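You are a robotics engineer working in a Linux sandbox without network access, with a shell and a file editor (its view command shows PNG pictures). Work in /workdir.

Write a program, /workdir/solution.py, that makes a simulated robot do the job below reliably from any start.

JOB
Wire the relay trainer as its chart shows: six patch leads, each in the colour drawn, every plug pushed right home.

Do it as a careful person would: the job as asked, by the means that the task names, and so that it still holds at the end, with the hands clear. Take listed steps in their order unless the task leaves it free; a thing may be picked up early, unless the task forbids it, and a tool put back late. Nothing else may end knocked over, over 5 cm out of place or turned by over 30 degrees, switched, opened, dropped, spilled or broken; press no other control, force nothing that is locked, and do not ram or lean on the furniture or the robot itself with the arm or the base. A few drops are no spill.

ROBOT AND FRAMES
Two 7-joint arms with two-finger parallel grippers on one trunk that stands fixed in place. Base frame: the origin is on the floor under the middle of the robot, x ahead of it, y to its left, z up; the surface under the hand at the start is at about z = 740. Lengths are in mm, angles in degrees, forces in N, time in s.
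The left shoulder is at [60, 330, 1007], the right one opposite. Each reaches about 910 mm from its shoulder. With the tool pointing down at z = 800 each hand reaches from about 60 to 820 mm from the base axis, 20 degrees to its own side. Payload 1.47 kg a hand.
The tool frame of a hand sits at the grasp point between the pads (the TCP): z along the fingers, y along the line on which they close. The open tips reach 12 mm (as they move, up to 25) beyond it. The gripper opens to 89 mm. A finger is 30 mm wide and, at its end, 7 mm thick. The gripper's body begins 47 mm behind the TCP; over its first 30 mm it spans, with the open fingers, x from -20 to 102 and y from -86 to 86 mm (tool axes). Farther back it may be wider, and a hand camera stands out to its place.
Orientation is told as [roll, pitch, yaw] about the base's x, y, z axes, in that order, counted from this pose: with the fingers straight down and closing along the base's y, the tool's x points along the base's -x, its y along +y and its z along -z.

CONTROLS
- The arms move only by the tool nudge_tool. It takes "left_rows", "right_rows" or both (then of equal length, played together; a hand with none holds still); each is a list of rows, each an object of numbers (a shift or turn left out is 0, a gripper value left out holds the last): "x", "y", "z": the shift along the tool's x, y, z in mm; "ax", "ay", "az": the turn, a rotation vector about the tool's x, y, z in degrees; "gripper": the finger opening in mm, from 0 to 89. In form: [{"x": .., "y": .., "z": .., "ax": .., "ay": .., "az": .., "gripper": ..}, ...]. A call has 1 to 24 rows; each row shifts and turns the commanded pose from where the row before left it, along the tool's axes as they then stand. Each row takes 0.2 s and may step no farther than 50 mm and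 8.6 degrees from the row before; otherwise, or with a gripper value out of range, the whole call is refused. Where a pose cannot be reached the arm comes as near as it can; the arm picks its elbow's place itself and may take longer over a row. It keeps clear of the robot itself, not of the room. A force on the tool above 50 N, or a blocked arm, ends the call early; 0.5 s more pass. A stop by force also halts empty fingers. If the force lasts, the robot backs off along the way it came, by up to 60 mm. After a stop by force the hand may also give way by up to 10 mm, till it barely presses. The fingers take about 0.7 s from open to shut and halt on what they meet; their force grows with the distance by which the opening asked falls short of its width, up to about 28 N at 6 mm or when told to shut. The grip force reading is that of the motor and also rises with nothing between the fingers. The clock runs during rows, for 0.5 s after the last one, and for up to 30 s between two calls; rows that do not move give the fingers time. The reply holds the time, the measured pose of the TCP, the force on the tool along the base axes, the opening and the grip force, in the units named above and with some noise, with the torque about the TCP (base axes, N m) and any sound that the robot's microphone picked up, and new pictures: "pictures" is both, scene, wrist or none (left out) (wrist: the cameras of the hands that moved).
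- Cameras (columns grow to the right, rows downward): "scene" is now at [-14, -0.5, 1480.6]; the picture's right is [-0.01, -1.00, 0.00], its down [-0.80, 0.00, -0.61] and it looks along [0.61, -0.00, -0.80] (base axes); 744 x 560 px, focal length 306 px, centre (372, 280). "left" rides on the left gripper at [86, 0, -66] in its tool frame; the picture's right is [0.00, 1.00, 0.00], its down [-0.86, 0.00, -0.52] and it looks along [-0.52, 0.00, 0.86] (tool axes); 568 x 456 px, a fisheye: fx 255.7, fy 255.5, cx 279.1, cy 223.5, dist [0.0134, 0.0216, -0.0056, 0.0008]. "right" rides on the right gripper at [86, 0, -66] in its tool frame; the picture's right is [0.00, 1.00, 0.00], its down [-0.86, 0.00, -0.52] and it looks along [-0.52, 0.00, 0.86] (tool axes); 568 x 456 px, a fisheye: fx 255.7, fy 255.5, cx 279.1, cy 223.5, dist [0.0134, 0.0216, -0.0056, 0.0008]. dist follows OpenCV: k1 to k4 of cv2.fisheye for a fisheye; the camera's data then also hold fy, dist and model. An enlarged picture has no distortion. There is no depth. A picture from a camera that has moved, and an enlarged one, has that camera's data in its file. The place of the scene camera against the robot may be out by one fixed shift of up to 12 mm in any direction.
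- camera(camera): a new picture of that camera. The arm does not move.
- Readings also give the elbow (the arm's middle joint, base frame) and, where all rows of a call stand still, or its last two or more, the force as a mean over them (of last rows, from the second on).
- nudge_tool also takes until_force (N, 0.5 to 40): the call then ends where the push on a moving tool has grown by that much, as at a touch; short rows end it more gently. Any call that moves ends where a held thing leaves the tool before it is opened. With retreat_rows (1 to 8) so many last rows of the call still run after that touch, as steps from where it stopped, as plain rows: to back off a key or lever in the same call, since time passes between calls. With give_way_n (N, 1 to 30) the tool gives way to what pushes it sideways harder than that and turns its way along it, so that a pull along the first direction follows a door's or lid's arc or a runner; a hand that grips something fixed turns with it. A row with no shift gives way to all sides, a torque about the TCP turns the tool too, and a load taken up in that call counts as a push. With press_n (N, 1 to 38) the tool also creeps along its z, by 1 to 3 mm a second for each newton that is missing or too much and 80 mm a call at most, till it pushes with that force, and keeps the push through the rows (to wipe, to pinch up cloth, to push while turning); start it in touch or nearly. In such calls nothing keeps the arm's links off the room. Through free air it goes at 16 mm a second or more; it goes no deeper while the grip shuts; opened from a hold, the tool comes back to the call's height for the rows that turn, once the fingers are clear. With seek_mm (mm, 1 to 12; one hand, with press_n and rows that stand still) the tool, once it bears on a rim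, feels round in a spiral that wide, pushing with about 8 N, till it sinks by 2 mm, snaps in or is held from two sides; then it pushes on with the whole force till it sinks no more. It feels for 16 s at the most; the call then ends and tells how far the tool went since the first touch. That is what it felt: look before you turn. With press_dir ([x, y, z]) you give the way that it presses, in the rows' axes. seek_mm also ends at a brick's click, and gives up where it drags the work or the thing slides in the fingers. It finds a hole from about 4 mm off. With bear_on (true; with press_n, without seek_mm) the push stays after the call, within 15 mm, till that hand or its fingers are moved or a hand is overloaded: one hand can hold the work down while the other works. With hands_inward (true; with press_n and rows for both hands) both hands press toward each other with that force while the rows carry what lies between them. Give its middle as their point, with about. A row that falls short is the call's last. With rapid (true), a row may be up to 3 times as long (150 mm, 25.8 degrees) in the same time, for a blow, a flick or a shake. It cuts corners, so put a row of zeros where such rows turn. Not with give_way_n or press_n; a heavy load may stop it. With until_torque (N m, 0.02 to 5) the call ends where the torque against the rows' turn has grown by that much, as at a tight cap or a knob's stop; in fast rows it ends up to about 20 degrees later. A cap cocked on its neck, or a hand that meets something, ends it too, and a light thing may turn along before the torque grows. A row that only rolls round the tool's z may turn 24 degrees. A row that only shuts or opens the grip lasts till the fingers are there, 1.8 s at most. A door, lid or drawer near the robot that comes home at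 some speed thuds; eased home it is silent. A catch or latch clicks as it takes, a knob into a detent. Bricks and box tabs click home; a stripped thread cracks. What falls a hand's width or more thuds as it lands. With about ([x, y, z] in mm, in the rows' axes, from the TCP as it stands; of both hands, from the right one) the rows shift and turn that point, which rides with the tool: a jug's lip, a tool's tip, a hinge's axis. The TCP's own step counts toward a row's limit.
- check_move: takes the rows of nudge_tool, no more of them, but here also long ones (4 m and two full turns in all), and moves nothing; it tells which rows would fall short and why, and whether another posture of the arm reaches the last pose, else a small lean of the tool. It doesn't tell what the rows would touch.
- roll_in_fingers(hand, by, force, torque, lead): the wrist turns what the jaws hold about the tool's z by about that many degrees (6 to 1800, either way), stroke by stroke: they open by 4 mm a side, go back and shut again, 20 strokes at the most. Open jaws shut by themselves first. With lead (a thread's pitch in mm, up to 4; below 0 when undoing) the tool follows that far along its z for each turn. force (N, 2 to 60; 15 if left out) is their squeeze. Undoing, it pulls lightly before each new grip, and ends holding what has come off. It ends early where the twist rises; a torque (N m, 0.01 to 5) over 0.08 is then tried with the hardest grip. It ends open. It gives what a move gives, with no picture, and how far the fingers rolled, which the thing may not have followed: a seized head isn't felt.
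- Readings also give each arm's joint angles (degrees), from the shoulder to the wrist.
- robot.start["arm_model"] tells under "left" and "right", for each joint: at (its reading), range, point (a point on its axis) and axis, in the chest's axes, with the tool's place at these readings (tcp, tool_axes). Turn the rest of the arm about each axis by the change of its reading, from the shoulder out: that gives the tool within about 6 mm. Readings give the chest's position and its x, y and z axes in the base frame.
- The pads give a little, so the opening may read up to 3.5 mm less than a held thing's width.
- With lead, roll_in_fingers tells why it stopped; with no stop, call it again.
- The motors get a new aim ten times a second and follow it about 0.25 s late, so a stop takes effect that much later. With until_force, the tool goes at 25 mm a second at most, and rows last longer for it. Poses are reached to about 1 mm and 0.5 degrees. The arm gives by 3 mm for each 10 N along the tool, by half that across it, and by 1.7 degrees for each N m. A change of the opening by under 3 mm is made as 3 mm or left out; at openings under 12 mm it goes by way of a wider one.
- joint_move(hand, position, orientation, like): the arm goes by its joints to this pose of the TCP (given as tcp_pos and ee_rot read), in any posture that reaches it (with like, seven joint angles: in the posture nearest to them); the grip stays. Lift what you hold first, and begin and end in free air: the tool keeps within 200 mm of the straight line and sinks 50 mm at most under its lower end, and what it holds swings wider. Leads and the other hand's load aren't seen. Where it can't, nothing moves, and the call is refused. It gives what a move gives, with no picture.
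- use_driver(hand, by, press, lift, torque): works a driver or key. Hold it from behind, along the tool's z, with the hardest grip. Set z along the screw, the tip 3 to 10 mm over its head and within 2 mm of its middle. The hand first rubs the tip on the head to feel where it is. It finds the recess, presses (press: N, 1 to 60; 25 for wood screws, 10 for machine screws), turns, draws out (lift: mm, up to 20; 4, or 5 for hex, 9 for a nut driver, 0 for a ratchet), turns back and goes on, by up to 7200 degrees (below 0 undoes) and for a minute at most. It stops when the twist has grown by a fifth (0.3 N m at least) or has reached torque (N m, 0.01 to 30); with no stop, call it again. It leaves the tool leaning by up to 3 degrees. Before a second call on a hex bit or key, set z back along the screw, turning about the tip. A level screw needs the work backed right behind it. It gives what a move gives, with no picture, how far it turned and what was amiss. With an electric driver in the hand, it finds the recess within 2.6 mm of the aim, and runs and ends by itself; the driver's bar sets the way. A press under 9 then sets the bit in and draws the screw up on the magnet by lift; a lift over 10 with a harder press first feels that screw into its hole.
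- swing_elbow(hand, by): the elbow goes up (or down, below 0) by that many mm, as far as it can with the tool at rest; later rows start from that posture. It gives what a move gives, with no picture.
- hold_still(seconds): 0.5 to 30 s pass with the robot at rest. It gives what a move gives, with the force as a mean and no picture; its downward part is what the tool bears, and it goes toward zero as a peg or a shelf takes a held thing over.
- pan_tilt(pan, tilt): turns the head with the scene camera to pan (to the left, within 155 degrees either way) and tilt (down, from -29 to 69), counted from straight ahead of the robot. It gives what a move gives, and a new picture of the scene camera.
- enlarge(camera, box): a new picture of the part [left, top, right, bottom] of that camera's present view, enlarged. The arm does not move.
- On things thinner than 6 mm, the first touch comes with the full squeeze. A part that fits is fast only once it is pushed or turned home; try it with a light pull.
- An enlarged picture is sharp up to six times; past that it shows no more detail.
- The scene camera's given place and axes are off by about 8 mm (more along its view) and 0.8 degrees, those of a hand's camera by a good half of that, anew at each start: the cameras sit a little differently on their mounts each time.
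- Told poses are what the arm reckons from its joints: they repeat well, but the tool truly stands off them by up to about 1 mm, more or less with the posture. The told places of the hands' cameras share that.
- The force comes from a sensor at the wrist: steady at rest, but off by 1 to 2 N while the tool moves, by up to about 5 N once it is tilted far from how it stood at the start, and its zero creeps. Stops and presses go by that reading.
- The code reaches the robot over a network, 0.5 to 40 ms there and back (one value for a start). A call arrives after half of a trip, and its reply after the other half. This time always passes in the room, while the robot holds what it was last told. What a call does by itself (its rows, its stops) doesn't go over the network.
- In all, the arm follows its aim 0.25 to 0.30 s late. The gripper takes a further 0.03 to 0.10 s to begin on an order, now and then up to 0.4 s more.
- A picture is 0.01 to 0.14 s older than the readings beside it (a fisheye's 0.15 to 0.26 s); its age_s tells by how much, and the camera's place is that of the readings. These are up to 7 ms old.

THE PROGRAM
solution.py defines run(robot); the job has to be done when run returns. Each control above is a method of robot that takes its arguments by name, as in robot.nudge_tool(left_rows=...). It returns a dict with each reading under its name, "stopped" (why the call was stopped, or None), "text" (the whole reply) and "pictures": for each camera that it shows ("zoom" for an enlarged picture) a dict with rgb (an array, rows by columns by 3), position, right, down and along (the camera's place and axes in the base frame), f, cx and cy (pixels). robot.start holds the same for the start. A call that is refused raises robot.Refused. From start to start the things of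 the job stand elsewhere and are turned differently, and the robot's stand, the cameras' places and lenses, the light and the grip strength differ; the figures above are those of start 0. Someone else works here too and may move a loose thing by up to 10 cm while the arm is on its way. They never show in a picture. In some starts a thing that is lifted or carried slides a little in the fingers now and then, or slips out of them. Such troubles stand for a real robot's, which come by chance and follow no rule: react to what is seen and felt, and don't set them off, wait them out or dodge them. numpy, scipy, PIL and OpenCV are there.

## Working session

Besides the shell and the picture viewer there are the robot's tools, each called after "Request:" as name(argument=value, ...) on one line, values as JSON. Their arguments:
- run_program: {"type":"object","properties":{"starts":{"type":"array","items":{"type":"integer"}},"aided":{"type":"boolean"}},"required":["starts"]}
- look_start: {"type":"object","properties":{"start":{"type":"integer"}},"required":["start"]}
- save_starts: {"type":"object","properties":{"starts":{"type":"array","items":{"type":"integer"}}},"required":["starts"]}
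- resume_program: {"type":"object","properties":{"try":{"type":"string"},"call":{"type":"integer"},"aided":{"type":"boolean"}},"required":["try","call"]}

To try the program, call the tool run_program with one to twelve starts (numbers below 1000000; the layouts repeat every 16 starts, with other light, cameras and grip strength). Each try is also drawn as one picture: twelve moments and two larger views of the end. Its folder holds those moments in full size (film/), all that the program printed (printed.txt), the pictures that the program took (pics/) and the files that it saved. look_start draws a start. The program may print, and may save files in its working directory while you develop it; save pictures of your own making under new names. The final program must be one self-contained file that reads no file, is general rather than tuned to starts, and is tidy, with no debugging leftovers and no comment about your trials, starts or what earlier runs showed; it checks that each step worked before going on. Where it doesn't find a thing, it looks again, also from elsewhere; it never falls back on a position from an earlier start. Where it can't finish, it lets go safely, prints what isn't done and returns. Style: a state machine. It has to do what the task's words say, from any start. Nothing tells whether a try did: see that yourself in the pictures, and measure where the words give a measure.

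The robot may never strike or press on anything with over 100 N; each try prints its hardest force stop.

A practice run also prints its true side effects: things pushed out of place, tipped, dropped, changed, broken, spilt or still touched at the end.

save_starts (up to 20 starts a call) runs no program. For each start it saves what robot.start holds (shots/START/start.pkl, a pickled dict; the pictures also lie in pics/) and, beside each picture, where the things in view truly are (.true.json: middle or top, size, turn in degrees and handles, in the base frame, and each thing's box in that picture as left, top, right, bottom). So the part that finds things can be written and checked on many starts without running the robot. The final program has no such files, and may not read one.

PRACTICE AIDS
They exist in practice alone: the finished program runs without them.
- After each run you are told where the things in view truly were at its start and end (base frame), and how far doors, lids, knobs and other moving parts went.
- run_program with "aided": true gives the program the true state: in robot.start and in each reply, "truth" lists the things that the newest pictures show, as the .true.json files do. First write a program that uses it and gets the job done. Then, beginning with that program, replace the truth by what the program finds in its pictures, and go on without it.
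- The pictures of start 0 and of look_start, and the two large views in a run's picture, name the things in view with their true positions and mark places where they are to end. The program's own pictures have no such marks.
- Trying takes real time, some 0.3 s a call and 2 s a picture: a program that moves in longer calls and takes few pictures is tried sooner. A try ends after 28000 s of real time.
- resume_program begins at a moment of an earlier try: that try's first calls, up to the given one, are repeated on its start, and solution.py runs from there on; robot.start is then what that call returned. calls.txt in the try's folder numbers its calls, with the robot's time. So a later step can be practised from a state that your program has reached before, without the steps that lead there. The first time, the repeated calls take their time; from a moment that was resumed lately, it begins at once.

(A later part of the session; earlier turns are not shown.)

```bash
cd /workdir; cat dev/src/7_job.py; cat dev/build.sh; cat dev/debug.py; cat dev/dbg.py
```

```text
# ---------------------------------------------------------------- the job

class GiveUp(Exception):
    """The job cannot go on."""


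class Job:
    """The state machine. Each state is a method that returns the next state, or None at the end."""
    SETBACKS_PER_PLUG = 14

    def __init__(self, robot):
        self.robot = robot
        self.hands = [Hand(robot, "left"), Hand(robot, "right")]
        self.bench = Bench()
        self.scene_error = np.zeros(6)
        self.panel_map = None
        self.wiring = []
        self.hand = None       # the hand at work
        self.plug = None       # the plug that it works on,
        self.socket = None     # and where that belongs
        self.pinch = None
        self.held = None       # the plug's rod in the tool's frame while it is held
        self.heading = None
        self.target = None
        self.sightings = []
        self.setbacks = 0

    def run(self):
        state = self.find_trainer
        try:
            while state:
                state = state()
        except GiveUp as reason:
            print(f"Giving up: {reason}.")
        self.finish()

    def setback(self, what):
        self.setbacks += 1
        if self.setbacks > self.SETBACKS_PER_PLUG:
            raise GiveUp(what)

    # ---- moving about

    def go(self, hand, joints):
        """Take the arm to a posture, clear of everything; False where there is no way."""
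        held = self.held if hand is self.hand else None
        mate = self.plug.mate if held else None
        anchor = self.bench.seated(mate.socket).at(TAIL) if held and mate.socket else None
        for margin, arcs in ((14, True), (6, False)):
            relief = self.bench.relief(margin, arcs, without=[self.plug] if held else [])
            allowed = self.bench.clearance(hand, relief, margin / 2, held, anchor)
            route = hand.arm.route(hand.joints, joints, allowed, stray=70 if held else 150)
            if route:
                return hand.travel(route)
        return False

    def go_to(self, hand, pose):
        joints, _ = hand.arm.postures([pose], hand.joints)
        if not len(joints):
            return False
        order = np.argsort(hand.arm.strain(joints) + trip(hand.joints, joints))
        return any(self.go(hand, posture) for posture in joints[order])

    def park(self, hand):
        if not hand.parked:
            pose = Frame(np.array([380.0, hand.sign * 600, 1000]), tool_axes(0, 0))
            if not self.go_to(hand, pose):
                hand.shift(60 * UP, until_force=10)
                if not self.go_to(hand, pose):
                    raise GiveUp(f"the {hand.side} arm cannot get out of the way")
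            hand.parked = True

    def take_turn(self, hand):
        for other in self.hands:
            if other is not hand:
                self.park(other)
        self.hand = hand

    # ---- looking

    def scene(self, points=None):
        """A picture of the scene camera, enlarged round the points if there are any."""
        view = View(self.robot.camera(camera="scene")["pictures"]["scene"], np.eye(3), self.scene_error)
        return view if points is None else self.scene_zoom(view, points)

    def scene_zoom(self, view, points):
        reply = self.robot.enlarge(camera="scene", box=view.box_round(points, least=62))
        return View(reply["pictures"]["zoom"], np.eye(3), self.scene_error)

    def track_panel(self, view):
        """Update the trainer's place from a view; gives how far it has moved, or None if unseen."""
        old = self.bench.panel
        new = self.panel_map.locate(view, old, 8)
        if new is None:
            new = self.panel_map.locate(view, old, 125)
            new = new and self.panel_map.locate(view, new, 8)
        if new is None:
            return None
        self.bench.panel = new
        corners = [SOCKETS["+1"], SOCKETS["X2"]]
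        return distance(new.out(corners), old.out(corners)).max()

    # ---- states: getting to know the bench

    def find_trainer(self):
        for hand in self.hands:
            self.park(hand)
        planes = [Frame(np.array([620, 0, NOMINAL_TABLE - TABLE_LEVEL]), turn(UP * yaw))
                  for yaw in range(-44, 45, 2)]
        for pan, tilt in (None, None), (0, 45), (20, 45), (-20, 45), (0, 32), (0, 58):
            if pan is not None:
                self.robot.pan_tilt(pan=pan, tilt=tilt)
            view = self.scene()
            score, panel = find_socket_field(view, planes, (250, 400))
            chart_score, chart = find_socket_field(view, list(chart_planes()), (90, 300))
            if min(score, chart_score) > 0.6:
                self.bench.panel, self.bench.chart = panel, Frame(chart.origin, chart.axes)
                return self.calibrate
        raise GiveUp("the trainer and its chart are not to be seen")

    def calibrate(self):
        """Find each hand camera's error, and the panel's exact place, from views of the sockets."""
        bench, views, panels = self.bench, [], []
        for hand in self.hands[::-1]:
            self.take_turn(hand)
            side, own = hand.sign, []
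            for offset, camera_side, pitch in (([-50, side * 110, 135], -side * 90, 0), ([-130, 0, 150], 0, 0),
                                               ([-60, -side * 20, 125], side * 90, -10),
                                               ([-70, side * 20, 95], -side * 25, 65)):
                if self.go_to(hand, Frame(bench.panel.out(offset), tool_axes(camera_side, pitch))):
                    own.append(hand.look())
            error, panel, counts, misfit = fit_panel(own, bench.panel, hand.error, move_panel=True)
            if sum(count >= 4 for count in counts) < 3 or misfit > 1.5:
                self.setback("the sockets cannot be made out")
                return self.find_trainer
            hand.error, bench.panel = error, panel
            views += [view.corrected(error) for view in own]
            panels.append(panel)
        if distance(panels[0].origin, panels[1].origin) > 4:
            views = views[-len(own):]
        else:
            bench.panel = Frame((panels[0].origin + panels[1].origin) / 2, panel.axes)
        self.panel_map = PanelMap(views, bench.panel)
        return self.read_chart

    def read_chart(self):
        bench = self.bench
        self.park(self.hand)
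        view = self.scene()
        close = self.scene_zoom(view, bench.block(TRAINER_BLOCKS[0]))
        error, _, counts, misfit = fit_panel([close], bench.panel, self.scene_error, move_panel=False)
        if counts[0] >= 6 and misfit < 1.5:
            self.scene_error = error
        _, rough = find_socket_field(view.corrected(self.scene_error), list(chart_planes()), (90, 300))
        close = self.scene_zoom(view, rough.out(grid([-130, 40], [-205, 205])))
        _, bench.chart = find_socket_field(close, [
            Frame(rough.origin + [x, 0, 0], turn(UP * yaw) @ rough.axes)
            for x in range(-20, 21, 10) for yaw in range(-6, 7, 2)], (30, 30))
        flat = flatten_chart(close, bench.chart)
        self.wiring = flat and read_wiring(*flat)
        if not self.wiring:
            self.setback("the chart cannot be read")
            self.robot.pan_tilt(pan=float(azimuth_of(rough.origin)) + 5 * (self.setbacks % 3 - 1), tilt=42)
            return self.read_chart
        return self.find_leads

    def scene_plugs(self):
        """All loose plugs that the scene camera shows, by colour, and a view of the whole table."""
        bench, view = self.bench, self.scene()
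        found = {colour: [] for colour in COLOURS}
        middle = bench.panel.out([-30, 0, TABLE_LEVEL])
        for side in (1, -1):
            centre, reach = middle + [0, side * 240, 0], (310, 290)
            close = self.scene_zoom(view, centre + grid([-reach[0], reach[0]], [-reach[1], reach[1]]) * 0.85)
            for colour, rods in found.items():
                rods += [rod for rod in bench.sight_plugs(close, colour, centre, reach)
                         if all(distance(rod.middle, other.middle) > 10 for other in rods)]
        return found, view

    def find_leads(self):
        bench = self.bench
        found, view = self.scene_plugs()
        points, usable = bench.table_grid(view, bench.panel.origin, (420, 720))
        bench.plugs = []
        for colour, rods in found.items():
            wanted = sum(link[0] == colour for link in self.wiring)
            if len(rods) < 2 * wanted:
                self.setback(f"not all {colour} plugs are to be seen")
                self.robot.pan_tilt(pan=8 * (self.setbacks % 3 - 1), tilt=44 + 6 * (self.setbacks % 2))
                return self.find_leads
            costs = cord_distances(view, points, usable, colour, rods)
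            order = min(itertools.permutations(range(len(rods)), 2 * wanted),
                        key=lambda order: costs[order[::2], order[1::2]].sum())
            for a, b in zip(order[::2], order[1::2]):
                first, second = Plug(colour, rods[a]), Plug(colour, rods[b])
                first.mate, second.mate = second, first
                bench.plugs += [first, second]
        return self.choose

    # ---- states: one plug

    def choose(self):
        """Take the next plug: a lead is finished before the next, and the back row comes first,
        since the hand reaches over the front row."""
        bench, filled = self.bench, self.bench.filled()
        self.setbacks = 0
        for colour, *ends in self.wiring:
            for end, other in (ends, ends[::-1]):
                if other in filled and end not in filled:
                    self.plug = next(plug.mate for plug in bench.plugs if plug.socket == other)
                    self.socket = end
                    return self.find_plug
        links = [link for link in self.wiring if link[1] not in filled]
        if not links:
            return self.inspect

        def way(plug, socket):
            return distance(plug.rod.middle, bench.floor_of(socket))

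        options = []
        for colour in {link[0] for link in links}:
            pairs = [link[1:] for link in links if link[0] == colour]
            leads = [plug for plug in bench.loose(colour) if plug.rod.middle[0] <= plug.mate.rod.middle[0]]
            order = min(itertools.permutations(leads, len(pairs)), key=lambda order: sum(
                min(way(plug, end) for end in ends) ** 2 for plug, ends in zip(order, pairs)))
            for plug, ends in zip(order, pairs):
                socket = min(ends, key=lambda end: (-SOCKETS[end][0], way(plug, end)))
                other_side = self.hands_for(plug)[0] is not self.hand
                options.append(((-sum(SOCKETS[end][0] for end in ends), other_side), plug, socket))
        _, self.plug, self.socket = min(options, key=lambda option: option[0])
        return self.find_plug

    def hands_for(self, plug):
        """Both hands, the one on the plug's side first."""
        y = plug.rod.middle[1] - self.bench.panel.origin[1] / 2
        return sorted(self.hands, key=lambda hand: -hand.sign * y - 120 * (hand is self.hand))

    def update_plugs(self, rods):
        """Match rods that were seen to the loose plugs of the present colour; gives those matched."""
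        plugs = self.bench.loose(self.plug.colour)
        options = list(rods) + [None] * len(plugs)

        def cost(plug, rod):
            return 260 ** 2 if rod is None else distance(plug.rod.middle, rod.middle) ** 2
        order = min(itertools.permutations(options, len(plugs)), key=lambda order: sum(map(cost, plugs, order)))
        matched = [(plug, rod) for plug, rod in zip(plugs, order) if rod is not None]
        for plug, rod in matched:
            plug.rod = rod
        return [plug for plug, _ in matched]

    def find_plug(self):
        """Bring a hand over the plug, and see from there that it lies where it was thought to."""
        bench, plug = self.bench, self.plug
        for hand in self.hands_for(plug):
            options = bench.pinches(hand, plug, plug.rod, STYLES)
            if options:
                self.take_turn(hand)
                self.pinch = next((pinch for _, pinch, joints in options[:8] if self.go(hand, joints)), None)
                if self.pinch:
                    break
        else:
            self.setback(f"a {plug.colour} plug cannot be reached")
            return self.search_plug
        expected, view = plug.rod, hand.look()
        if plug not in self.update_plugs(bench.sight_plugs(view, plug.colour, expected.middle, (220, 220))):
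            self.setback(f"a {plug.colour} plug is not to be found")
            return self.search_plug
        self.sightings = [view]
        if distance(plug.rod.middle, expected.middle) > 20 or plug.rod.axis @ expected.axis < 0.97:
            self.setback(f"a {plug.colour} plug does not lie still")
            return self.find_plug
        return self.pinch_plug

    def search_plug(self):
        for hand in self.hands:
            self.park(hand)
        found, _ = self.scene_plugs()
        self.update_plugs(found[self.plug.colour])
        return self.find_plug

    def pinch_plug(self):
        """Measure the plug from close by, feel for the table, close the fingers and lift."""
        bench, hand, plug, style = self.bench, self.hand, self.plug, self.pinch.style
        relief = bench.relief(1.5, without=[plug])
        pinch = make_pinch(plug.rod, style, relief)
        arrived = hand.glide(pinch.ready.shifted(25 * UP), pinch.ready, step=18, opening=style.opening)
        views = self.sightings + [hand.zoom(plug.rod.rings([(-15, 25), (TAIL + 15, 25)]))]
        rod, share = measure_lying_plug(views, plug.colour, plug.rod)
        if not arrived or share < 0.5:
            hand.glide(pinch.hover)
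            self.setback(f"a {plug.colour} plug cannot be made out")
            return self.find_plug
        plug.rod = rod
        pinch = make_pinch(rod, style, relief)
        hand.glide(pinch.pose.shifted(-17 * pinch.inwards))
        hand.glide(pinch.pose.shifted(3 * pinch.inwards), step=3, until_force=3)
        short = (pinch.pose.origin - hand.pose.origin) @ pinch.inwards
        if short < 2.5:
            hand.grip(0, wait=2)
            self.held = Rod(pinch.held.tip + short * pinch.inwards @ pinch.pose.axes, pinch.held.axis)
            hand.shift(70 * UP, step=14)
            if self.holding():
                return self.carry if style.fit_to_plug_in else self.lay_aside
            self.held = None
            hand.glide(pinch.ready, step=14)
            hand.grip(style.opening)
        hand.glide(pinch.hover)
        self.setback(f"a {plug.colour} plug cannot be picked up")
        return self.find_plug

    def holding(self):
        return 10.5 < self.hand.opening < 14.5

    def lost_plug(self):
        self.plug.rod = Rod.around(np.r_[self.hand.pose.origin[:2], self.bench.table + BODY_RADIUS], direction(0))
        self.held = None
        self.setback(f"a {self.plug.colour} plug keeps slipping away")
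        return self.search_plug

    def lay_aside(self):
        """Put the held plug down where it can be taken in the way that plugging in needs."""
        bench, hand, plug = self.bench, self.hand, self.plug
        now = self.held.out(hand.pose)
        goal = bench.floor_of(plug.mate.socket or self.socket)
        crowded, free = bench.relief(25, arcs=True, without=[plug]), bench.relief(6, without=[plug])
        places = [Rod.around(place, direction(azimuth))
                  for place in bench.panel.out(grid(range(-280, 81, 40), range(-320, 321, 40)).reshape(-1, 3)
                                               + (TABLE_LEVEL + BODY_RADIUS) * UP)
                  for azimuth in range(0, 360, 30)]
        options = []
        for rod in places:
            if distance(rod.at(TAIL), goal) < 235 and crowded.gap(rod.at(np.arange(-5.0, 90, 10))).min() > 0:
                away = unit((rod.middle - goal) * [1, 1, 0])
                spin = np.degrees(np.arccos(np.clip(rod.axis @ now.axis, -1, 1)))
                options.append((distance(rod.middle, now.middle) / 100 + spin / 120 + 1.0 * (1 - rod.axis @ away)
                                + max(0, rod.middle[0] - 680) / 25, rod))
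        for _, rod in sorted(options, key=lambda option: option[0])[:60]:
            axes = turn(UP * (azimuth_of(rod.axis) - azimuth_of(now.axis))) @ hand.pose.axes
            pose = Frame(rod.tip - axes @ self.held.tip, axes)
            if free.gap(pose.out(hand_points(30))).min() < 8:
                continue
            again = bench.pinches(hand, plug, rod, [Style(20)])
            if again and again[0][0] < 6 and self.go_to(hand, pose.shifted(60 * UP)):
                break
        else:
            raise GiveUp(f"there is no room to take a {plug.colour} plug anew")
        if not self.holding():
            return self.lost_plug
        hand.glide(pose.shifted(14 * UP), step=16)
        hand.shift(-25 * UP, step=3, until_force=3)
        plug.rod, self.held = self.held.out(hand.pose), None
        hand.grip(26, wait=1)
        hand.shift(70 * UP)
        self.setback(f"a {plug.colour} plug cannot be taken well")
        return self.find_plug

    def carry(self):
        """Take the plug to where it hangs near its socket, with the socket in view."""
        bench, hand, plug = self.bench, self.hand, self.plug
        floor = bench.floor_of(self.socket)
        allowed = bench.clearance(hand, bench.relief(8, arcs=True, without=[plug]), 2, self.held)
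        for _, self.heading, joints in bench.approaches(hand, plug, self.held, self.socket)[:8]:
            across = direction(self.heading + 90)
            across *= np.sign(across @ (plug.mate.rod.middle - floor))
            poses = [plumb_pose(self.held, self.heading, floor + 42 * across - 30 * direction(self.heading) + rise * UP)
                     for rise in range(35, 110, 12)]
            postures, reached = hand.arm.solve(np.array([pose.origin for pose in poses]), poses[0].axes,
                                               [joints] * len(poses), rounds=10)
            postures = postures[reached & allowed(postures)]
            if len(postures) and self.go(hand, postures[0]):
                return self.aim if self.holding() else self.lost_plug
        return self.lay_aside

    def aim(self):
        """See where the socket is and how the plug sits in the fingers."""
        bench, hand = self.bench, self.hand
        view = hand.look()
        moved = self.track_panel(view)
        if moved is not None and moved > 10:
            self.setback("the trainer does not stand still")
            return self.carry
        collar = find_collars(view, bench.panel, [self.socket], reach=3).get(self.socket)
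        self.target = bench.floor_of(self.socket) if collar is None else collar + COLLAR_FLOOR * UP
        close = hand.zoom(self.held.out(hand.pose).rings([(-8, 16), (TAIL + 8, 16)]))
        held, share = measure_held_plug(close, self.plug.colour, hand.pose, self.held)
        if share > 0.5:
            self.held = held
        return self.start_plug

    def start_plug(self):
        """Lower the pin into the bore, far enough for the plug to stand."""
        hand, held = self.hand, self.held
        rise = max(held.out(hand.pose).tip[2] - self.target[2], 10)
        along, across = direction(self.heading), direction(self.heading + 90)
        hand.glide(plumb_pose(held, self.heading, self.target + rise * UP),
                   plumb_pose(held, self.heading, self.target + 5 * UP), step=12)
        for a, b in (0, 0), (2.5, 0), (-2.5, 0), (0, 2.5), (0, -2.5):
            if not self.holding():
                return self.lost_plug
            hand.glide(plumb_pose(held, self.heading, self.target + a * along + b * across + 3 * UP))
            hand.glide(hand.pose.shifted(-10 * UP), step=2, until_force=3)
            if self.target[2] - held.out(hand.pose).tip[2] > 3:
                hand.press(9, rows=6)
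                return self.seat_plug
            hand.shift(5 * UP)
        hand.shift(30 * UP)
        self.setback(f"the bore of socket {self.socket} cannot be found")
        return self.carry

    def seat_plug(self):
        """Let go, set the fingers on the plug's shoulder and push it home."""
        hand, plug = self.hand, self.plug
        standing = self.held.out(hand.pose)
        hand.grip(24, wait=1)
        self.held, plug.socket = None, self.socket
        axes = tool_axes(self.heading, 70)
        edge = axes @ [-15, 0, 16]
        bore = np.r_[self.target[:2], standing.tip[2]]
        hand.glide(Frame(bore + (SHOULDER + 6) * UP - edge, axes), step=12)
        hand.grip(7.5, wait=1)
        hand.press(38, rows=14)
        plug.rod, plug.home = self.bench.seated(self.socket), True
        hand.shift(14 * UP, step=7, opening=24)
        back = hand.pose.shifted(-36 * direction(self.heading))
        hand.glide(back, back.shifted(55 * UP), step=14)
        return self.choose

    def inspect(self):
        return None

    def finish(self):
        for hand in self.hands:
            self.park(hand)
        filled = {plug.socket for plug in self.bench.plugs if plug.home}
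        for colour, *ends in self.wiring or []:
            if not filled.issuperset(ends):
                print(f"Not done: the {colour} lead from {ends[0]} to {ends[1]}.")


def run(robot):
    Job(robot).run()
#!/bin/bash
# build.sh [debug-file] -> solution.py ; dev/lib.py is the importable copy
cd /workdir/dev
cat src/[0-9]_*.py > lib.py
if [ -n "$1" ]; then cat lib.py "$@" > ../solution.py; else cp lib.py ../solution.py; fi
python3 -m py_compile ../solution.py && wc -l lib.py


# ======================= development recorder (not part of the final program)
import pickle as _pk, time as _tm, functools as _ft, traceback as _tb, warnings as _w
_w.filterwarnings('ignore')
np.set_printoptions(precision=1, suppress=True, linewidth=200)
class _Rec:
    def __init__(s, r):
        s.r = r; s.start = r.start; s.Refused = r.Refused; s.n = 0; s.job = None; s.state = ''; s.truth = None; s.t = 0
    def __getattr__(s, name):
        def f(**k):
            s.n += 1
            try: rep = getattr(s.r, name)(**k)
            except s.r.Refused as e:
                print(f'   #{s.n} {name} REFUSED {str(e)[:200]} {np.array(k.get("position",0))} {np.array(k.get("like",0))}'); raise
            s.t = rep.get('time_s', s.t)
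            h = k.get('hand') or ('left' if 'left_rows' in k else 'right' if 'right_rows' in k else None)
            if h:
                opt = {a: b for a, b in k.items() if a in ('until_force', 'press_n')}
                heard = [l for l in rep['text'].split('\n') if l.startswith('heard')]
                q = np.round(rep[h + '_joint angles']).astype(int).tolist() if name == 'joint_move' else ''
                dq = int(np.abs(np.array(k['like']) - rep[h + '_joint angles']).max()) if 'like' in k else ''
                print(f"   #{s.n} {name[:5]} {h[0]} t{s.t:.0f} {rep[h+'_tcp_pos']} F{rep[h+'_force']} w{rep[h+'_gripper_width']} {opt or ''} {q} {dq} {heard or ''} {(rep['stopped'] or '')[:90]}")
            if rep.get('pictures'):
                s.truth = rep.get('truth')
                j = s.job; b = j.bench
                snap = dict(state=s.state, call=name, args=k, reply=rep, poses={h.side: (h.pose.origin, h.pose.axes) for h in j.hands}, errors={h.side: h.error for h in j.hands}, scene_error=j.scene_error,
                            panel=b.panel and (b.panel.origin, b.panel.axes), chart=b.chart and (b.chart.origin, b.chart.axes),
                            plugs=[(p.colour, p.rod.tip, p.rod.axis, p.socket) for p in b.plugs],
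                            plug=b.plugs.index(j.plug) if j.plug in b.plugs else None, socket=j.socket,
                            held=j.held and (j.held.tip, j.held.axis), hand=j.hand and j.hand.side)
                _pk.dump(snap, open(f'p{s.n:03d}_{s.state}.pkl', 'wb'))
            return rep
        return f
def _say(rod): return f'mid{rod.at(29.5)} az{azimuth_of(rod.axis):.0f} el{elevation_of(rod.axis):.0f}'
def _wrap(name):
    orig = getattr(Job, name)
    @_ft.wraps(orig)
    def g(self):
        R = self.robot; R.state = name; c0 = _tm.process_time()
        print(f'> {name}', (self.plug.colour, self.socket, _say(self.plug.rod)) if self.plug and name in ('find_plug', 'pinch_plug', 'carry', 'lay_aside') else '')
        nxt = orig(self)
        if name == 'calibrate': print('  err', [h.error.round(2).tolist() for h in self.hands], self.bench.panel.origin, self.bench.panel.yaw)
        if name == 'read_chart': print('  ', self.wiring, self.scene_error, self.bench.chart.origin, self.bench.chart.yaw)
        if name == 'find_leads': print('  ', '; '.join(p.colour[0] + _say(p.rod) for p in self.bench.plugs))
        if name == 'find_plug' and self.pinch: print('  ', self.pinch.style, f'depth {self.pinch.depth:.1f}')
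        if self.held and name in ('pinch_plug', 'aim'): print('   held', self.held.tip, self.held.axis.round(3).tolist(), 'now', _say(self.held.out(self.hand.pose)), 'target', self.target)
        if R.truth and self.plug and name in ('find_plug', 'pinch_plug', 'aim'):
            ref = self.held.out(self.hand.pose).at(29.5) if self.held and name == 'aim' else self.plug.rod.at(29.5)
            T = R.truth['things'] if isinstance(R.truth, dict) else R.truth
            T = [t for t in T if t['name'] == self.plug.colour + ' plug']
            if T:
                t = min(T, key=lambda t: distance(t['centre'], ref)); print('   truth', t['centre'], t.get('tilt'), 'est-truth', ref - t['centre'])
        if _tm.process_time() - c0 > 4: print(f'   cpu {_tm.process_time() - c0:.0f}')
        return nxt
    setattr(Job, name, g)
for _n, _f in list(vars(Job).items()):
    if callable(_f) and _f.__code__.co_argcount == 1 and _n not in ('run', 'holding', 'scene_plugs'): _wrap(_n)
_sb = Job.setback
def _setback(self, what):
    print('  !! setback', self.setbacks, what); _sb(self, what)
Job.setback = _setback
Job.SETBACKS_PER_PLUG = 6
def _spy(name):
    orig = globals()[name]
    def g(*a, **k):
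        r = orig(*a, **k); print(f'   {name} {_say(r[0])} share {r[1]:.2f}'); return r
    globals()[name] = g
_spy('measure_lying_plug'); _spy('measure_held_plug')
def run(robot):
    R = _Rec(robot); R.job = Job(R); t = _tm.time()
    try: R.job.run()
    except Exception: print(_tb.format_exc())
    print('END calls', R.n, 'sim', R.t, 'real', round(_tm.time() - t))
import pickle,glob,time,sys,os
from lib import *
np.set_printoptions(precision=2,suppress=True,linewidth=180)
class Snap:
    def __init__(s,f):
        d=pickle.load(open(f,'rb')); s.__dict__.update(d); s.f=f
        cam=d['args'].get('camera','scene'); pic=list(d['reply']['pictures'].values())[0]
        s.tool=Frame(*d['poses'][cam]) if cam!='scene' else None
        s.view=View(pic,np.eye(3),d['scene_error']) if cam=='scene' else View(pic,s.tool.axes,d['errors'][cam])
        s.bench=b=Bench(); b.panel=d['panel'] and Frame(*d['panel']); b.chart=d['chart'] and Frame(*d['chart'])
        b.plugs=[Plug(c,Rod(t,a),socket=k) for c,t,a,k in d['plugs']]
        for i,p in enumerate(b.plugs): p.mate=b.plugs[i^1]
        s.P=None if d['plug'] is None else b.plugs[d['plug']]
        s.H=d['held'] and Rod(*d['held'])
        T=d['reply'].get('truth') or []; s.T=T['things'] if isinstance(T,dict) else T
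    def true(s,rod,colour=None):
        T=[t for t in s.T if t['name']==(colour or s.P.colour)+' plug']
        if not T: return None
        t=min(T,key=lambda t:distance(t['centre'],rod.at(29.5))); return rod.at(29.5)-t['centre'],t.get('tilt')
def rundir(r): return glob.glob(f'/workdir/runs/{r}*')[0]
def snap(r,n): return Snap(glob.glob(rundir(r)+f'/p{n:03d}_*.pkl')[0])
def snaps(r,state='',call=None):
    for f in sorted(glob.glob(rundir(r)+f'/p*_{state}*.pkl')):
        s=Snap(f)
        if call is None or s.call==call: yield s
def say(rod): return f'mid{rod.at(29.5)} az{azimuth_of(rod.axis):.1f} el{elevation_of(rod.axis):.1f}'
def overlay(view,rod,held=False,size=420,half=45,text=''):
    c=view.project(rod.middle); k=size/2/(half*view.pixels_per_mm(rod.middle))
    im=cv2.warpAffine(view.rgb,np.c_[k*np.eye(2),size/2-k*c],(size,size),flags=cv2.INTER_CUBIC)[...,::-1].copy()
    for p in (view.project(plug_edges(rod,view.frame.origin,held)[0])-c)*k+size/2: cv2.circle(im,(int(p[0]*8),int(p[1]*8)),8,(0,255,0),-1,cv2.LINE_AA,3)
    cv2.putText(im,text,(3,14),0,.45,(255,255,255),1)
    return im
def sheet(ims,cols=4):
    h=max(i.shape[0] for i in ims);w=max(i.shape[1] for i in ims)
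    ims=[np.pad(i,((0,h-i.shape[0]),(0,w-i.shape[1]),(0,0))) for i in ims]
    while len(ims)%cols: ims.append(np.zeros_like(ims[0]))
    cv2.imwrite('/workdir/v/m.png',np.vstack([np.hstack(ims[i:i+cols]) for i in range(0,len(ims),cols)]))
```

```bash
cd /workdir; sed -e 's/stopped in row \([0-9]*\).*/STOP\1/' -e "s/{'until_force': /uf/; s/{'press_n': /pn/; s/, / /g" runs/014*/printed.txt | cut -c1-140 | sed -n '225,460p'
```

```text
   truth [612.0 82.0 899.0] 1 est-truth [ 0.4  0.6 -2.7]
> start_plug 
   #169 nudge r t227 [603.0 123.0 833.7] F[1.0 -0.8 0.9] w12.9     
   #170 nudge r t228 [603.3 122.8 831.0] F[1.1 -0.8 0.7] w12.9     
   #171 nudge r t229 [603.5 123.3 821.7] F[1.0 -0.1 2.6] w12.9 uf3}    
   #172 nudge r t231 [603.6 123.4 817.5] F[0.8 -0.2 6.1] w12.9 pn9}    
> seat_plug 
   #173 nudge r t233 [603.6 123.4 817.5] F[1.0 -0.4 0.2] w23.8     
   #174 nudge r t234 [615.0 127.2 844.0] F[0.6 -0.6 -0.1] w23.8     
   #175 nudge r t235 [615.3 127.7 846.4] F[1.2 -0.5 2.5] w5.9     
   #176 nudge r t238 [615.1 127.7 835.3] F[-0.6 -1.2 36.2] w5.9 pn38}   ['heard: snap'] 
   #177 nudge r t239 [611.4 125.7 816.8] F[-0.1 -0.8 2.8] w24.2     STOP2
   #178 nudge r t241 [577.6 111.8 870.4] F[0.9 -0.5 -0.1] w24.2     
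> choose 
> find_plug ('yellow' 'X1' 'mid[ 812.  -177.5  746.5] az70 el0')
   #179 joint r t243 [635.1 36.1 894.3] F[0.9 -0.6 0.0] w24.2  [37 34 5 115 36 -29 16] 1  
   #180 joint r t244 [692.7 -37.7 917.2] F[0.9 -0.3 0.1] w24.2  [18 28 11 108 32 -1 45] 0  
   #181 joint r t246 [750.1 -113.5 909.6] F[0.4 -0.1 -0.1] w24.2  [10 35 6 90 29 28 80] 0  
   #182 joint r t248 [808.2 -187.1 852.8] F[0.3 0.1 0.0] w24.2  [7 60 1 49 16 58 125] 0  
   Style(lean=20 roll=0 skew=-15 flip=False) depth 6.5
   truth [811.0 -180.0 746.0] 90 est-truth [-1.2  1.6  0.5]
> pinch_plug ('yellow' 'X1' 'mid[ 809.8 -178.4  746.5] az69 el-0')
   #184 nudge r t250 [804.6 -188.4 787.4] F[-0.1 0.1 0.0] w29.2     
   measure_lying_plug mid[ 810.6 -177.8  746.5] az70 el-0 share 0.97
   #186 nudge r t251 [806.3 -187.5 786.4] F[0.1 0.1 -0.1] w29.2     
   #187 nudge r t253 [806.5 -187.8 768.8] F[0.2 0.0 0.4] w29.2 uf3}    STOP7
   #188 nudge r t255 [806.8 -187.4 770.2] F[0.4 0.7 2.6] w12.9     
   #189 nudge r t256 [805.6 -187.7 838.1] F[0.2 -0.1 -0.3] w12.9     
   held [-30.4  -0.   34.7] [-0.94 -0.0 0.342] now mid[ 811.9 -178.8  815.8] az55 el-0 target [624.3 131.4 785.5]
   truth [811.0 -180.0 746.0] 90 est-truth [-0.4  2.2  0.5]
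> carry ('yellow' 'X1' 'mid[ 810.6 -177.8  746.5] az70 el-0')
   #190 joint r t258 [749.4 -182.0 1027.8] F[0.5 -0.3 -0.1] w12.9  [10 26 -1 84 17 44 97] 0  
   #191 joint r t260 [693.6 -178.9 874.6] F[0.6 -0.2 0.2] w12.9  [12 26 5 119 24 -6 58] 0  
   #192 joint r t262 [580.7 -168.7 861.2] F[1.2 -0.2 -0.1] w12.9  [30 36 0 142 29 -68 -1] 0  
> aim 
   measure_held_plug mid[-0.7  0.4 24.2] az-179 el20 share 0.84
   held [-28.4   0.   34.6] [-0.937 -0.012 0.35] now mid[ 603.2 -168.3  852.2] az65 el-89 target [ 632.3 -124.8  785.5]
   truth [604.0 -168.0 850.0] 1 est-truth [-0.8 -0.3  2.2]
> start_plug 
   #195 nudge r t265 [610.5 -125.2 829.1] F[0.8 -0.7 0.2] w12.9     
   #196 nudge r t266 [609.5 -125.2 827.3] F[0.9 -0.5 0.2] w12.9     
   #197 nudge r t267 [609.8 -125.1 824.9] F[0.9 -0.3 0.2] w12.9 uf3}    STOP4
   #198 nudge r t268 [609.9 -125.1 829.6] F[1.0 -0.3 0.1] w12.9     
   #199 nudge r t269 [612.0 -125.2 827.8] F[0.9 -0.4 -0.1] w12.9     
   #200 nudge r t270 [612.9 -125.0 826.2] F[1.0 -0.4 0.6] w12.9 uf3}    STOP3
   #201 nudge r t271 [611.6 -125.0 831.3] F[1.0 -0.5 0.4] w12.9     
   #202 nudge r t272 [608.2 -125.0 827.3] F[1.3 -0.2 0.2] w12.9     
   #203 nudge r t273 [608.8 -125.5 820.6] F[2.2 0.1 -0.4] w12.9 uf3}    STOP5
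   #204 nudge r t275 [608.9 -125.6 816.3] F[0.6 -0.9 5.3] w12.9 pn9}    
> seat_plug 
   #205 nudge r t276 [608.9 -125.6 816.2] F[1.2 -0.5 0.5] w23.8     
   #206 nudge r t278 [621.7 -125.2 847.3] F[1.3 -0.4 0.2] w23.8     
   #207 nudge r t279 [621.7 -125.1 847.4] F[1.2 -0.3 0.3] w7.4     
   #208 nudge r t282 [623.2 -125.3 833.3] F[-0.8 -1.4 37.6] w10.1 pn38}   ['heard: snap'] 
   #209 nudge r t283 [618.6 -126.8 821.4] F[0.7 -0.4 0.6] w24.2     
   #210 nudge r t286 [582.9 -128.9 876.2] F[0.7 0.0 0.2] w24.2     
> choose 
> find_plug ('yellow' '14' 'mid[ 854.7 -195.7  746.5] az69 el-0')
   #211 joint r t288 [549.6 -149.0 939.9] F[0.8 -0.3 0.0] w24.2  [30 6 6 149 43 -36 26] 0  
   #212 joint r t289 [636.3 -168.2 944.7] F[0.5 0.0 0.2] w24.2  [8 10 12 132 28 -9 64] 2  
   #213 joint r t291 [742.7 -188.0 898.5] F[0.5 -0.2 0.0] w24.2  [4 30 8 102 32 16 90] 1  
   #214 joint r t293 [849.1 -207.9 853.4] F[0.1 -0.3 0.3] w24.2  [6 65 -1 44 19 51 137] 1  
  !! setback 0 a yellow plug does not lie still
   Style(lean=26 roll=0 skew=-30 flip=False) depth 6.5
   truth [858.0 -191.0 747.0] 90 est-truth [ 0.7  1.9 -0.5]
> find_plug ('yellow' '14' 'mid[ 858.7 -189.1  746.5] az8 el-0')
   #216 joint r t294 [847.2 -196.3 854.9] F[0.2 -0.3 -0.2] w24.2  [9 62 -4 49 21 47 155] 2  
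   Style(lean=26 roll=6 skew=15 flip=False) depth 4.3
   truth [858.0 -191.0 747.0] 90 est-truth [-1.9 -1.1 -0.5]
> pinch_plug ('yellow' '14' 'mid[ 856.1 -192.1  746.5] az7 el-0')
   #218 nudge r t296 [844.7 -198.0 790.3] F[0.1 0.4 0.0] w29.2     
   measure_lying_plug mid[ 856.9 -189.9  746.5] az7 el-0 share 0.95
   #220 nudge r t297 [844.2 -196.9 787.9] F[0.2 -0.2 0.5] w29.2     
   #221 nudge r t299 [844.9 -194.4 771.4] F[0.6 0.4 0.4] w29.2 uf3}    STOP7
   #222 nudge r t300 [844.9 -194.5 771.8] F[0.4 0.1 1.1] w12.9     
   #223 nudge r t302 [844.5 -194.7 841.1] F[0.5 0.2 -0.1] w12.9     
   held [-28.1  -0.   41.6] [-0.899 -0.0 0.438] now mid[ 856.5 -187.2  816.2] az21 el-0 target [ 632.3 -124.8  785.5]
   truth [858.0 -191.0 747.0] 90 est-truth [-1.1  1.1 -0.5]
> carry ('yellow' '14' 'mid[ 856.9 -189.9  746.5] az7 el-0')
   #224 joint r t304 [762.2 -176.2 872.0] F[0.6 -0.1 0.2] w12.9  [10 36 3 96 29 14 111] 0  
   #225 joint r t305 [679.8 -157.2 852.1] F[0.5 0.0 -0.2] w12.9  [7 29 13 121 25 -14 75] 3  
   #226 joint_move REFUSED it found no way there; nothing moved [ 597.8 -136.9  958.2] [ 37.4   9.7  -1.7 129.1  74.8 -21.8  -3.5]
   #227 joint r t306 [640.7 -149.9 893.7] F[0.9 0.2 -0.1] w12.9  [22 19 0 132 22 -18 60] 4  
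   #228 joint r t308 [601.9 -142.0 883.3] F[1.2 0.0 0.3] w12.9  [28 19 0 140 27 -32 37] 3  
   #229 joint r t309 [523.7 -126.2 863.5] F[1.0 -0.5 0.0] w12.9  [36 27 -1 152 24 -63 0] 0  
> aim 
   measure_held_plug mid[-4.4  0.8 30.2] az-179 el26 share 0.66
   held [-31.    0.5  43. ] [-0.902 -0.01 0.433] now mid[ 548.6 -121.8  846.4] az134 el-90 target [567.9 -74.7 785.5]
   truth [548.0 -121.0 848.0] 4 est-truth [ 0.6 -0.8 -1.6]
> start_plug 
   #232 nudge r t312 [543.6 -78.5 837.3] F[0.9 0.0 -0.1] w12.9     
   #233 nudge r t313 [542.7 -79.8 835.3] F[1.0 -0.3 0.3] w12.9     
   #234 nudge r t315 [543.1 -79.0 830.4] F[1.2 -0.1 0.4] w12.9 uf3}    STOP5
   #235 nudge r t315 [542.9 -78.9 835.3] F[1.0 0.0 -0.1] w12.9     
   #236 nudge r t316 [545.2 -78.8 835.3] F[0.9 -0.2 0.0] w12.9     
   #237 nudge r t318 [545.0 -79.2 830.4] F[1.0 -0.2 0.5] w12.9 uf3}    STOP5
   #238 nudge r t318 [544.9 -79.2 835.6] F[0.7 0.0 0.2] w12.9     
   #239 nudge r t319 [540.7 -79.1 834.7] F[1.1 0.0 0.3] w12.9     
   #240 nudge r t320 [540.8 -79.1 830.5] F[1.1 0.1 0.2] w12.9 uf3}    STOP5
   #241 nudge r t321 [540.7 -79.0 835.3] F[1.3 0.0 -0.2] w12.9     
   #242 nudge r t322 [542.5 -76.6 835.3] F[1.3 -0.2 -0.1] w12.9     
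   #243 nudge r t323 [542.4 -76.4 830.2] F[1.0 0.2 0.5] w12.9 uf3}    STOP4
   #244 nudge r t324 [542.6 -76.4 835.2] F[0.8 -0.2 0.1] w12.9     
   #245 nudge r t325 [543.3 -81.6 835.2] F[1.1 0.0 0.0] w12.9     
   #246 nudge r t326 [543.6 -81.4 830.4] F[1.2 0.0 0.6] w12.9 uf3}    STOP5
   #247 nudge r t327 [543.4 -81.6 834.8] F[1.0 0.1 -0.1] w12.9     
   #248 nudge r t328 [542.7 -81.6 865.0] F[0.9 -0.3 -0.1] w12.9     
  !! setback 1 the bore of socket 14 cannot be found
> carry ('yellow' '14' 'mid[ 856.9 -189.9  746.5] az7 el-0')
   #249 joint r t329 [514.5 -116.7 867.3] F[0.9 -0.3 0.2] w12.9  [45 28 2 147 47 -62 -5] 1  
> aim 
   measure_held_plug mid[-5.4  0.4 30.4] az-179 el23 share 0.87
   held [-32.6  -0.2  41.8] [-0.923 -0.02 0.385] now mid[ 539.6 -116.5  849.2] az170 el-87 target [568.5 -74.1 785.5]
   truth [539.0 -116.0 853.0] 4 est-truth [ 0.6 -0.5 -3.8]
> start_plug 
   #252 nudge r t332 [542.7 -74.7 836.8] F[1.2 -0.3 0.2] w12.9     
   #253 nudge r t333 [542.5 -73.3 834.2] F[1.2 -0.2 0.1] w12.9     
   #254 nudge r t335 [542.5 -73.5 829.1] F[0.8 -0.4 0.7] w12.9 uf3}    STOP5
   #255 nudge r t335 [542.4 -73.6 833.4] F[1.0 -0.2 -0.2] w12.9     
   #256 nudge r t336 [545.1 -75.1 835.3] F[1.6 -0.5 -0.1] w12.9     
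   #257 nudge r t338 [545.5 -74.9 828.6] F[1.1 -0.1 0.3] w12.9 uf3}    STOP5
   #258 nudge r t340 [545.9 -74.9 823.1] F[0.5 -0.8 7.7] w12.9 pn9}    
> seat_plug 
   #259 nudge r t341 [545.9 -74.9 823.0] F[1.2 0.0 0.3] w23.8     
   #260 nudge r t342 [558.2 -74.4 846.0] F[1.2 0.0 0.0] w23.8     
   #261 nudge r t344 [558.2 -73.3 845.9] F[1.5 0.8 0.5] w12.9     
   #262 nudge r t348 [559.2 -74.7 807.5] F[-3.6 -1.7 36.2] w12.9 pn38}    
   #263 nudge r t348 [560.0 -78.1 807.9] F[3.6 -2.1 14.1] w23.0     
   #264 nudge r t350 [521.2 -76.9 854.7] F[1.0 -0.2 0.2] w23.8     
> choose 
> find_plug ('yellow' 'A1' 'mid[597.4 265.1 746.5] az-93 el0')
   #265 joint r t353 [450.6 -338.9 927.6] F[0.9 -0.1 0.3] w23.8  [-2 -30 7 167 33 6 -30] 1  
   #266 joint r t356 [380.5 -599.4 999.7] F[0.0 0.1 0.6] w23.8  [-38 -11 -2 123 0 68 -40] 2  
   #267 joint l t360 [597.5 276.9 852.3] F[0.0 0.0 -0.4] w23.8  [2 22 -4 108 27 54 69] 0  
   Style(lean=20 roll=0 skew=0 flip=False) depth 6.5
   truth [599.0 263.0 747.0] 90 est-truth [-0.9  1.6 -0.5]
> pinch_plug ('yellow' 'A1' 'mid[598.1 264.6 746.5] az-94 el-0')
   #269 nudge l t361 [598.9 274.9 787.6] F[-0.1 0.1 -0.4] w23.8     
   measure_lying_plug mid[599.4 263.9 746.5] az-92 el-0 share 1.01
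   #271 nudge l t362 [600.4 275.2 786.2] F[0.0 -0.1 -0.2] w23.8     
   #272 nudge l t364 [599.7 274.6 769.0] F[-0.5 0.0 0.4] w20.7 uf3}    STOP7
   #273 nudge l t366 [599.8 274.6 768.9] F[0.2 0.0 -0.3] w12.9     
   #274 nudge l t367 [599.6 274.7 838.7] F[0.0 0.2 -0.5] w12.9     
   held [-30.3   0.   35. ] [-0.94 -0.0 0.342] now mid[599.1 263.8 816.2] az-92 el-0 target [568.5 -74.1 785.5]
   truth [599.0 263.0 747.0] 90 est-truth [ 0.4  0.9 -0.5]
> carry ('yellow' 'A1' 'mid[599.4 263.9 746.5] az-92 el-0')
   #275 joint l t369 [594.9 222.2 875.7] F[0.3 0.7 -0.4] w12.9  [15 12 -6 124 20 29 59] 1  
   #276 joint l t370 [591.2 170.5 861.7] F[0.6 0.7 0.0] w12.9  [35 13 -14 136 27 -2 38] 0  
   #277 joint l t372 [586.9 118.3 873.3] F[0.6 1.0 0.5] w12.9  [37 21 -4 139 32 -33 14] 1  
   #278 joint l t373 [583.4 67.0 885.4] F[0.9 1.0 0.3] w12.9  [41 34 0 134 36 -60 -8] 0  
> aim 
   measure_held_plug mid[-4.5 -0.  25.6] az180 el19 share 0.88
   held [-32.4   0.   35.3] [-0.945 0.001 0.328] now mid[605.6  63.7 872.3] az172 el-89 target [627.9  12.7 785.5]
   truth [605.0 64.0 874.0] 1 est-truth [ 0.6 -0.3 -1.7]
> start_plug 
   #281 nudge l t376 [606.1 15.9 832.7] F[0.6 1.4 1.1] w12.9     
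   #282 nudge l t377 [604.6 16.2 830.3] F[0.5 1.1 0.8] w12.9     
   #283 nudge l t379 [605.4 16.3 825.4] F[0.5 1.8 1.0] w12.9 uf3}    STOP5
   #284 nudge l t380 [605.0 16.1 830.0] F[0.8 1.3 0.7] w12.9     
   #285 nudge l t380 [607.9 15.7 831.0] F[0.7 1.0 0.5] w12.9     
   #286 nudge l t382 [608.0 16.0 826.7] F[0.5 1.3 1.6] w12.9 uf3}    STOP5
   #287 nudge l t382 [607.7 16.0 830.9] F[0.9 1.4 0.3] w12.9     
   #288 nudge l t383 [603.7 16.1 830.9] F[0.7 1.1 0.7] w12.9     
   #289 nudge l t385 [603.8 16.4 826.2] F[1.3 1.7 0.9] w12.9 uf3}    STOP5
   #290 nudge l t386 [603.6 16.3 831.2] F[0.7 1.3 1.0] w12.9     
   #291 nudge l t386 [605.6 18.4 830.9] F[0.6 1.3 0.9] w12.9     
   #292 nudge l t388 [605.7 17.7 822.4] F[1.3 0.8 1.6] w12.9 uf3}    STOP5
   #293 nudge l t390 [606.1 17.7 820.4] F[0.8 1.0 7.6] w12.9 pn9}    
> seat_plug 
   #294 nudge l t391 [606.1 17.8 820.3] F[0.7 1.5 1.3] w23.8     
   #295 nudge l t393 [617.1 14.3 846.6] F[0.8 1.2 0.9] w23.8     
   #296 nudge l t394 [617.9 14.4 848.9] F[0.6 1.5 3.8] w5.9     
   #297 nudge l t397 [617.7 15.7 835.5] F[-2.9 2.2 37.8] w5.9 pn38}   ['heard: snap'] 
   #298 nudge l t398 [613.1 18.4 820.9] F[0.7 1.4 0.9] w24.2     
   #299 nudge l t400 [577.5 23.6 876.9] F[0.9 1.2 0.9] w24.2     
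> choose 
> find_plug ('yellow' 'S4' 'mid[646.1 262.8 746.5] az-92 el-0')
   #300 joint l t402 [504.5 86.8 916.0] F[1.0 1.1 0.6] w24.2  [44 7 2 149 48 -35 8] 1  
   #301 joint l t403 [551.8 149.0 895.7] F[0.7 1.0 0.4] w24.2  [33 3 -9 143 28 -2 38] 7  
   #302 joint l t405 [598.6 212.1 928.8] F[0.3 0.2 -0.1] w24.2  [9 7 1 121 21 35 59] 0  
   #303 joint l t407 [646.5 273.1 853.3] F[0.1 0.0 -0.4] w24.2  [-4 30 4 96 22 56 75] 0  
  !! setback 0 a yellow plug does not lie still
   Style(lean=20 roll=0 skew=0 flip=False) depth 6.5
   truth [664.0 219.0 749.0] 75 est-truth [ 0.7 -3.9 -2.5]
> find_plug ('yellow' 'S4' 'mid[664.7 215.1 746.5] az164 el-0')
  !! setback 1 a yellow plug cannot be reached
   Style(lean=20 roll=0 skew=0 flip=False) depth 6.5
   truth [664.0 219.0 749.0] 75 est-truth [ 0.7 -3.9 -2.5]
> search_plug 
   #305 joint l t410 [379.5 599.4 1000.6] F[-0.1 0.1 -0.8] w24.2  [-37 -11 -3 123 0 68 -40] 3  
> find_plug ('yellow' 'S4' 'mid[664.7 215.1 746.5] az164 el-0')
  !! setback 2 a yellow plug cannot be reached
   Style(lean=20 roll=0 skew=0 flip=False) depth 6.5
   truth [664.0 219.0 749.0] 75 est-truth [ 0.7 -3.9 -2.5]
> search_plug 
> find_plug ('yellow' 'S4' 'mid[664.7 215.1 746.5] az164 el-0')
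  !! setback 3 a yellow plug cannot be reached
   Style(lean=20 roll=0 skew=0 flip=False) depth 6.5
   truth [664.0 219.0 749.0] 75 est-truth [ 0.7 -3.9 -2.5]
> search_plug 
> find_plug ('yellow' 'S4' 'mid[664.7 215.1 746.5] az164 el-0')
  !! setback 4 a yellow plug cannot be reached
   Style(lean=20 roll=0 skew=0 flip=False) depth 6.5
   truth [664.0 219.0 749.0] 75 est-truth [ 0.7 -3.9 -2.5]
> search_plug 
> find_plug ('yellow' 'S4' 'mid[664.7 215.1 746.5] az164 el-0')
  !! setback 5 a yellow plug cannot be reached
   Style(lean=20 roll=0 skew=0 flip=False) depth 6.5
   truth [664.0 219.0 749.0] 75 est-truth [ 0.7 -3.9 -2.5]
> search_plug 
> find_plug ('yellow' 'S4' 'mid[664.7 215.1 746.5] az164 el-0')
  !! setback 6 a yellow plug cannot be reached
Giving up: a yellow plug cannot be reached.
> finish 
Not done: the yellow lead from A1 to S4.
Not done: the blue lead from -1 to A2.
Not done: the blue lead from -2 to X2.
END calls 320 sim 410.5 real 812
```

```bash
cd /workdir; ls runs/014*/ | head -30; ls runs/014*/film; tail -5 runs/014*/calls.txt | cut -c1-300; ls shots | head -40; nproc
```

```text
calls.txt
film
film.png
p003_find_trainer.pkl
p005_calibrate.pkl
p007_calibrate.pkl
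p009_calibrate.pkl
p011_calibrate.pkl
p015_calibrate.pkl
p017_calibrate.pkl
p019_calibrate.pkl
p021_calibrate.pkl
p024_read_chart.pkl
p025_read_chart.pkl
p026_read_chart.pkl
p027_find_leads.pkl
p028_find_leads.pkl
p029_find_leads.pkl
p031_find_plug.pkl
p033_pinch_plug.pkl
p052_find_plug.pkl
p054_find_plug.pkl
p056_pinch_plug.pkl
p066_aim.pkl
p067_aim.pkl
p089_search_plug.pkl
p090_search_plug.pkl
p091_search_plug.pkl
p093_find_plug.pkl
p095_pinch_plug.pkl
00_0s.png
01_17s.png
02_47s.png
03_71s.png
04_107s.png
05_129s.png
06_182s.png
07_227s.png
08_315s.png
09_390s.png
10_413s.png
11_414s.png
304 413.1 s enlarge
305 413.3 s enlarge
306 413.9 s camera
307 413.9 s enlarge
308 414.2 s enlarge
0
1
10
11
12
13
14
15
2
3
4
5
6
7
8
9
2
```

```bash
cd /workdir; grep -h -B2 -A1 REFUSED runs/01[234]*/printed.txt | cut -c1-200; grep -n "stopped" runs/014*/printed.txt | grep -v uf | grep -v until_force | cut -c1-250
```

```text
   truth [436.0, 162.0, 746.0] 90 est-truth [-1.5  1.6  3.7]
> carry ('red', '+1', 'mid[434.5 163.6 749.7] az-73 el-13')
   #38 joint_move REFUSED it found no way there; nothing moved
   #39 joint_move REFUSED it found no way there; nothing moved
   #40 joint_move REFUSED it found no way there; nothing moved
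   #41 joint l t57 [506.5, 180.1, 850.9] F[0.9, 0.9, 0.5] w12.5  [88, 9, -56, 149, 55, -7, 38] 0  
--
   truth [436.0, 162.0, 746.0] 90 est-truth [0.7 0.3 0.5]
> carry ('red', '+1', 'mid[436.7 162.3 746.5] az-72 el-0')
   #38 joint_move REFUSED it found no way there; nothing moved [500.9 194.9 849.6] [ 40.7   6.6  -5.7 149.9  63.9 -20.2  26.3]
   #39 joint_move REFUSED it found no way there; nothing moved [498.8 157.7 849.6] [ 42.7   7.7  -4.6 149.2  59.2 -20.2  28.2]
   #40 joint_move REFUSED it found no way there; nothing moved [498.8 157.7 849.6] [ 49.8   8.4 -10.7 147.   67.2 -19.   23.3]
   #41 joint_move REFUSED it found no way there; nothing moved [500.9 194.9 849.6] [ 60.1  10.6 -24.4 137.9 104.2 -16.4  -8.2]
   #42 joint_move REFUSED it found no way there; nothing moved [496.3 163.  849.6] [ 42.    6.9  -4.7 151.1  55.1 -20.9  26.4]
   #43 joint_move REFUSED it found no way there; nothing moved [496.3 163.  849.6] [ 39.9   6.6  -3.  151.4  54.  -20.6  26.1]
   #44 joint_move REFUSED it found no way there; nothing moved [497.8 189.9 849.6] [ 40.    6.4  -4.1 149.5  66.4 -19.8  29. ]
   #45 joint_move REFUSED it found no way there; nothing moved [494.7 168.6 849.6] [ 40.7   6.   -5.  153.2  49.3 -21.4  25.6]
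> lay_aside ('red', '+1', 'mid[436.7 162.3 746.5] az-72 el-0')
--
   truth [435.0, 99.0, 746.0] 90 est-truth [ 0.9 -0.8  0.6]
> carry ('red', '+1', 'mid[435.9  98.2 746.6] az-87 el0')
   #61 joint_move REFUSED it found no way there; nothing moved [503.8 121.5 850.3] [ 48.2   9.6  -7.9 144.9  61.4 -16.4  25.9]
   #62 joint_move REFUSED it found no way there; nothing moved [500.4 126.3 850.3] [ 52.    9.3 -11.4 145.2  63.9 -16.4  19.5]
   #63 joint_move REFUSED it found no way there; nothing moved [500.4 126.3 850.2] [ 65.   10.9 -23.6 142.4  74.7 -14.3  12.4]
   #64 joint l t75 [504.2, 121.4, 851.1] F[0.4, 0.8, 0.4] w12.9  [99, 17, -62, 145, 50, -2, 45] 1  
--
   #224 joint r t304 [762.2, -176.2, 872.0] F[0.6, -0.1, 0.2] w12.9  [10, 36, 3, 96, 29, 14, 111] 0  
   #225 joint r t305 [679.8, -157.2, 852.1] F[0.5, 0.0, -0.2] w12.9  [7, 29, 13, 121, 25, -14, 75] 3  
   #226 joint_move REFUSED it found no way there; nothing moved [ 597.8 -136.9  958.2] [ 37.4   9.7  -1.7 129.1  74.8 -21.8  -3.5]
   #227 joint r t306 [640.7, -149.9, 893.7] F[0.9, 0.2, -0.1] w12.9  [22, 19, 0, 132, 22, -18, 60] 4  
236:   #177 nudge r t239 [611.4, 125.7, 816.8] F[-0.1, -0.8, 2.8] w24.2     stopped in row 2 (right hand): the force on the tool passed its limit at 66 N (the reading
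```

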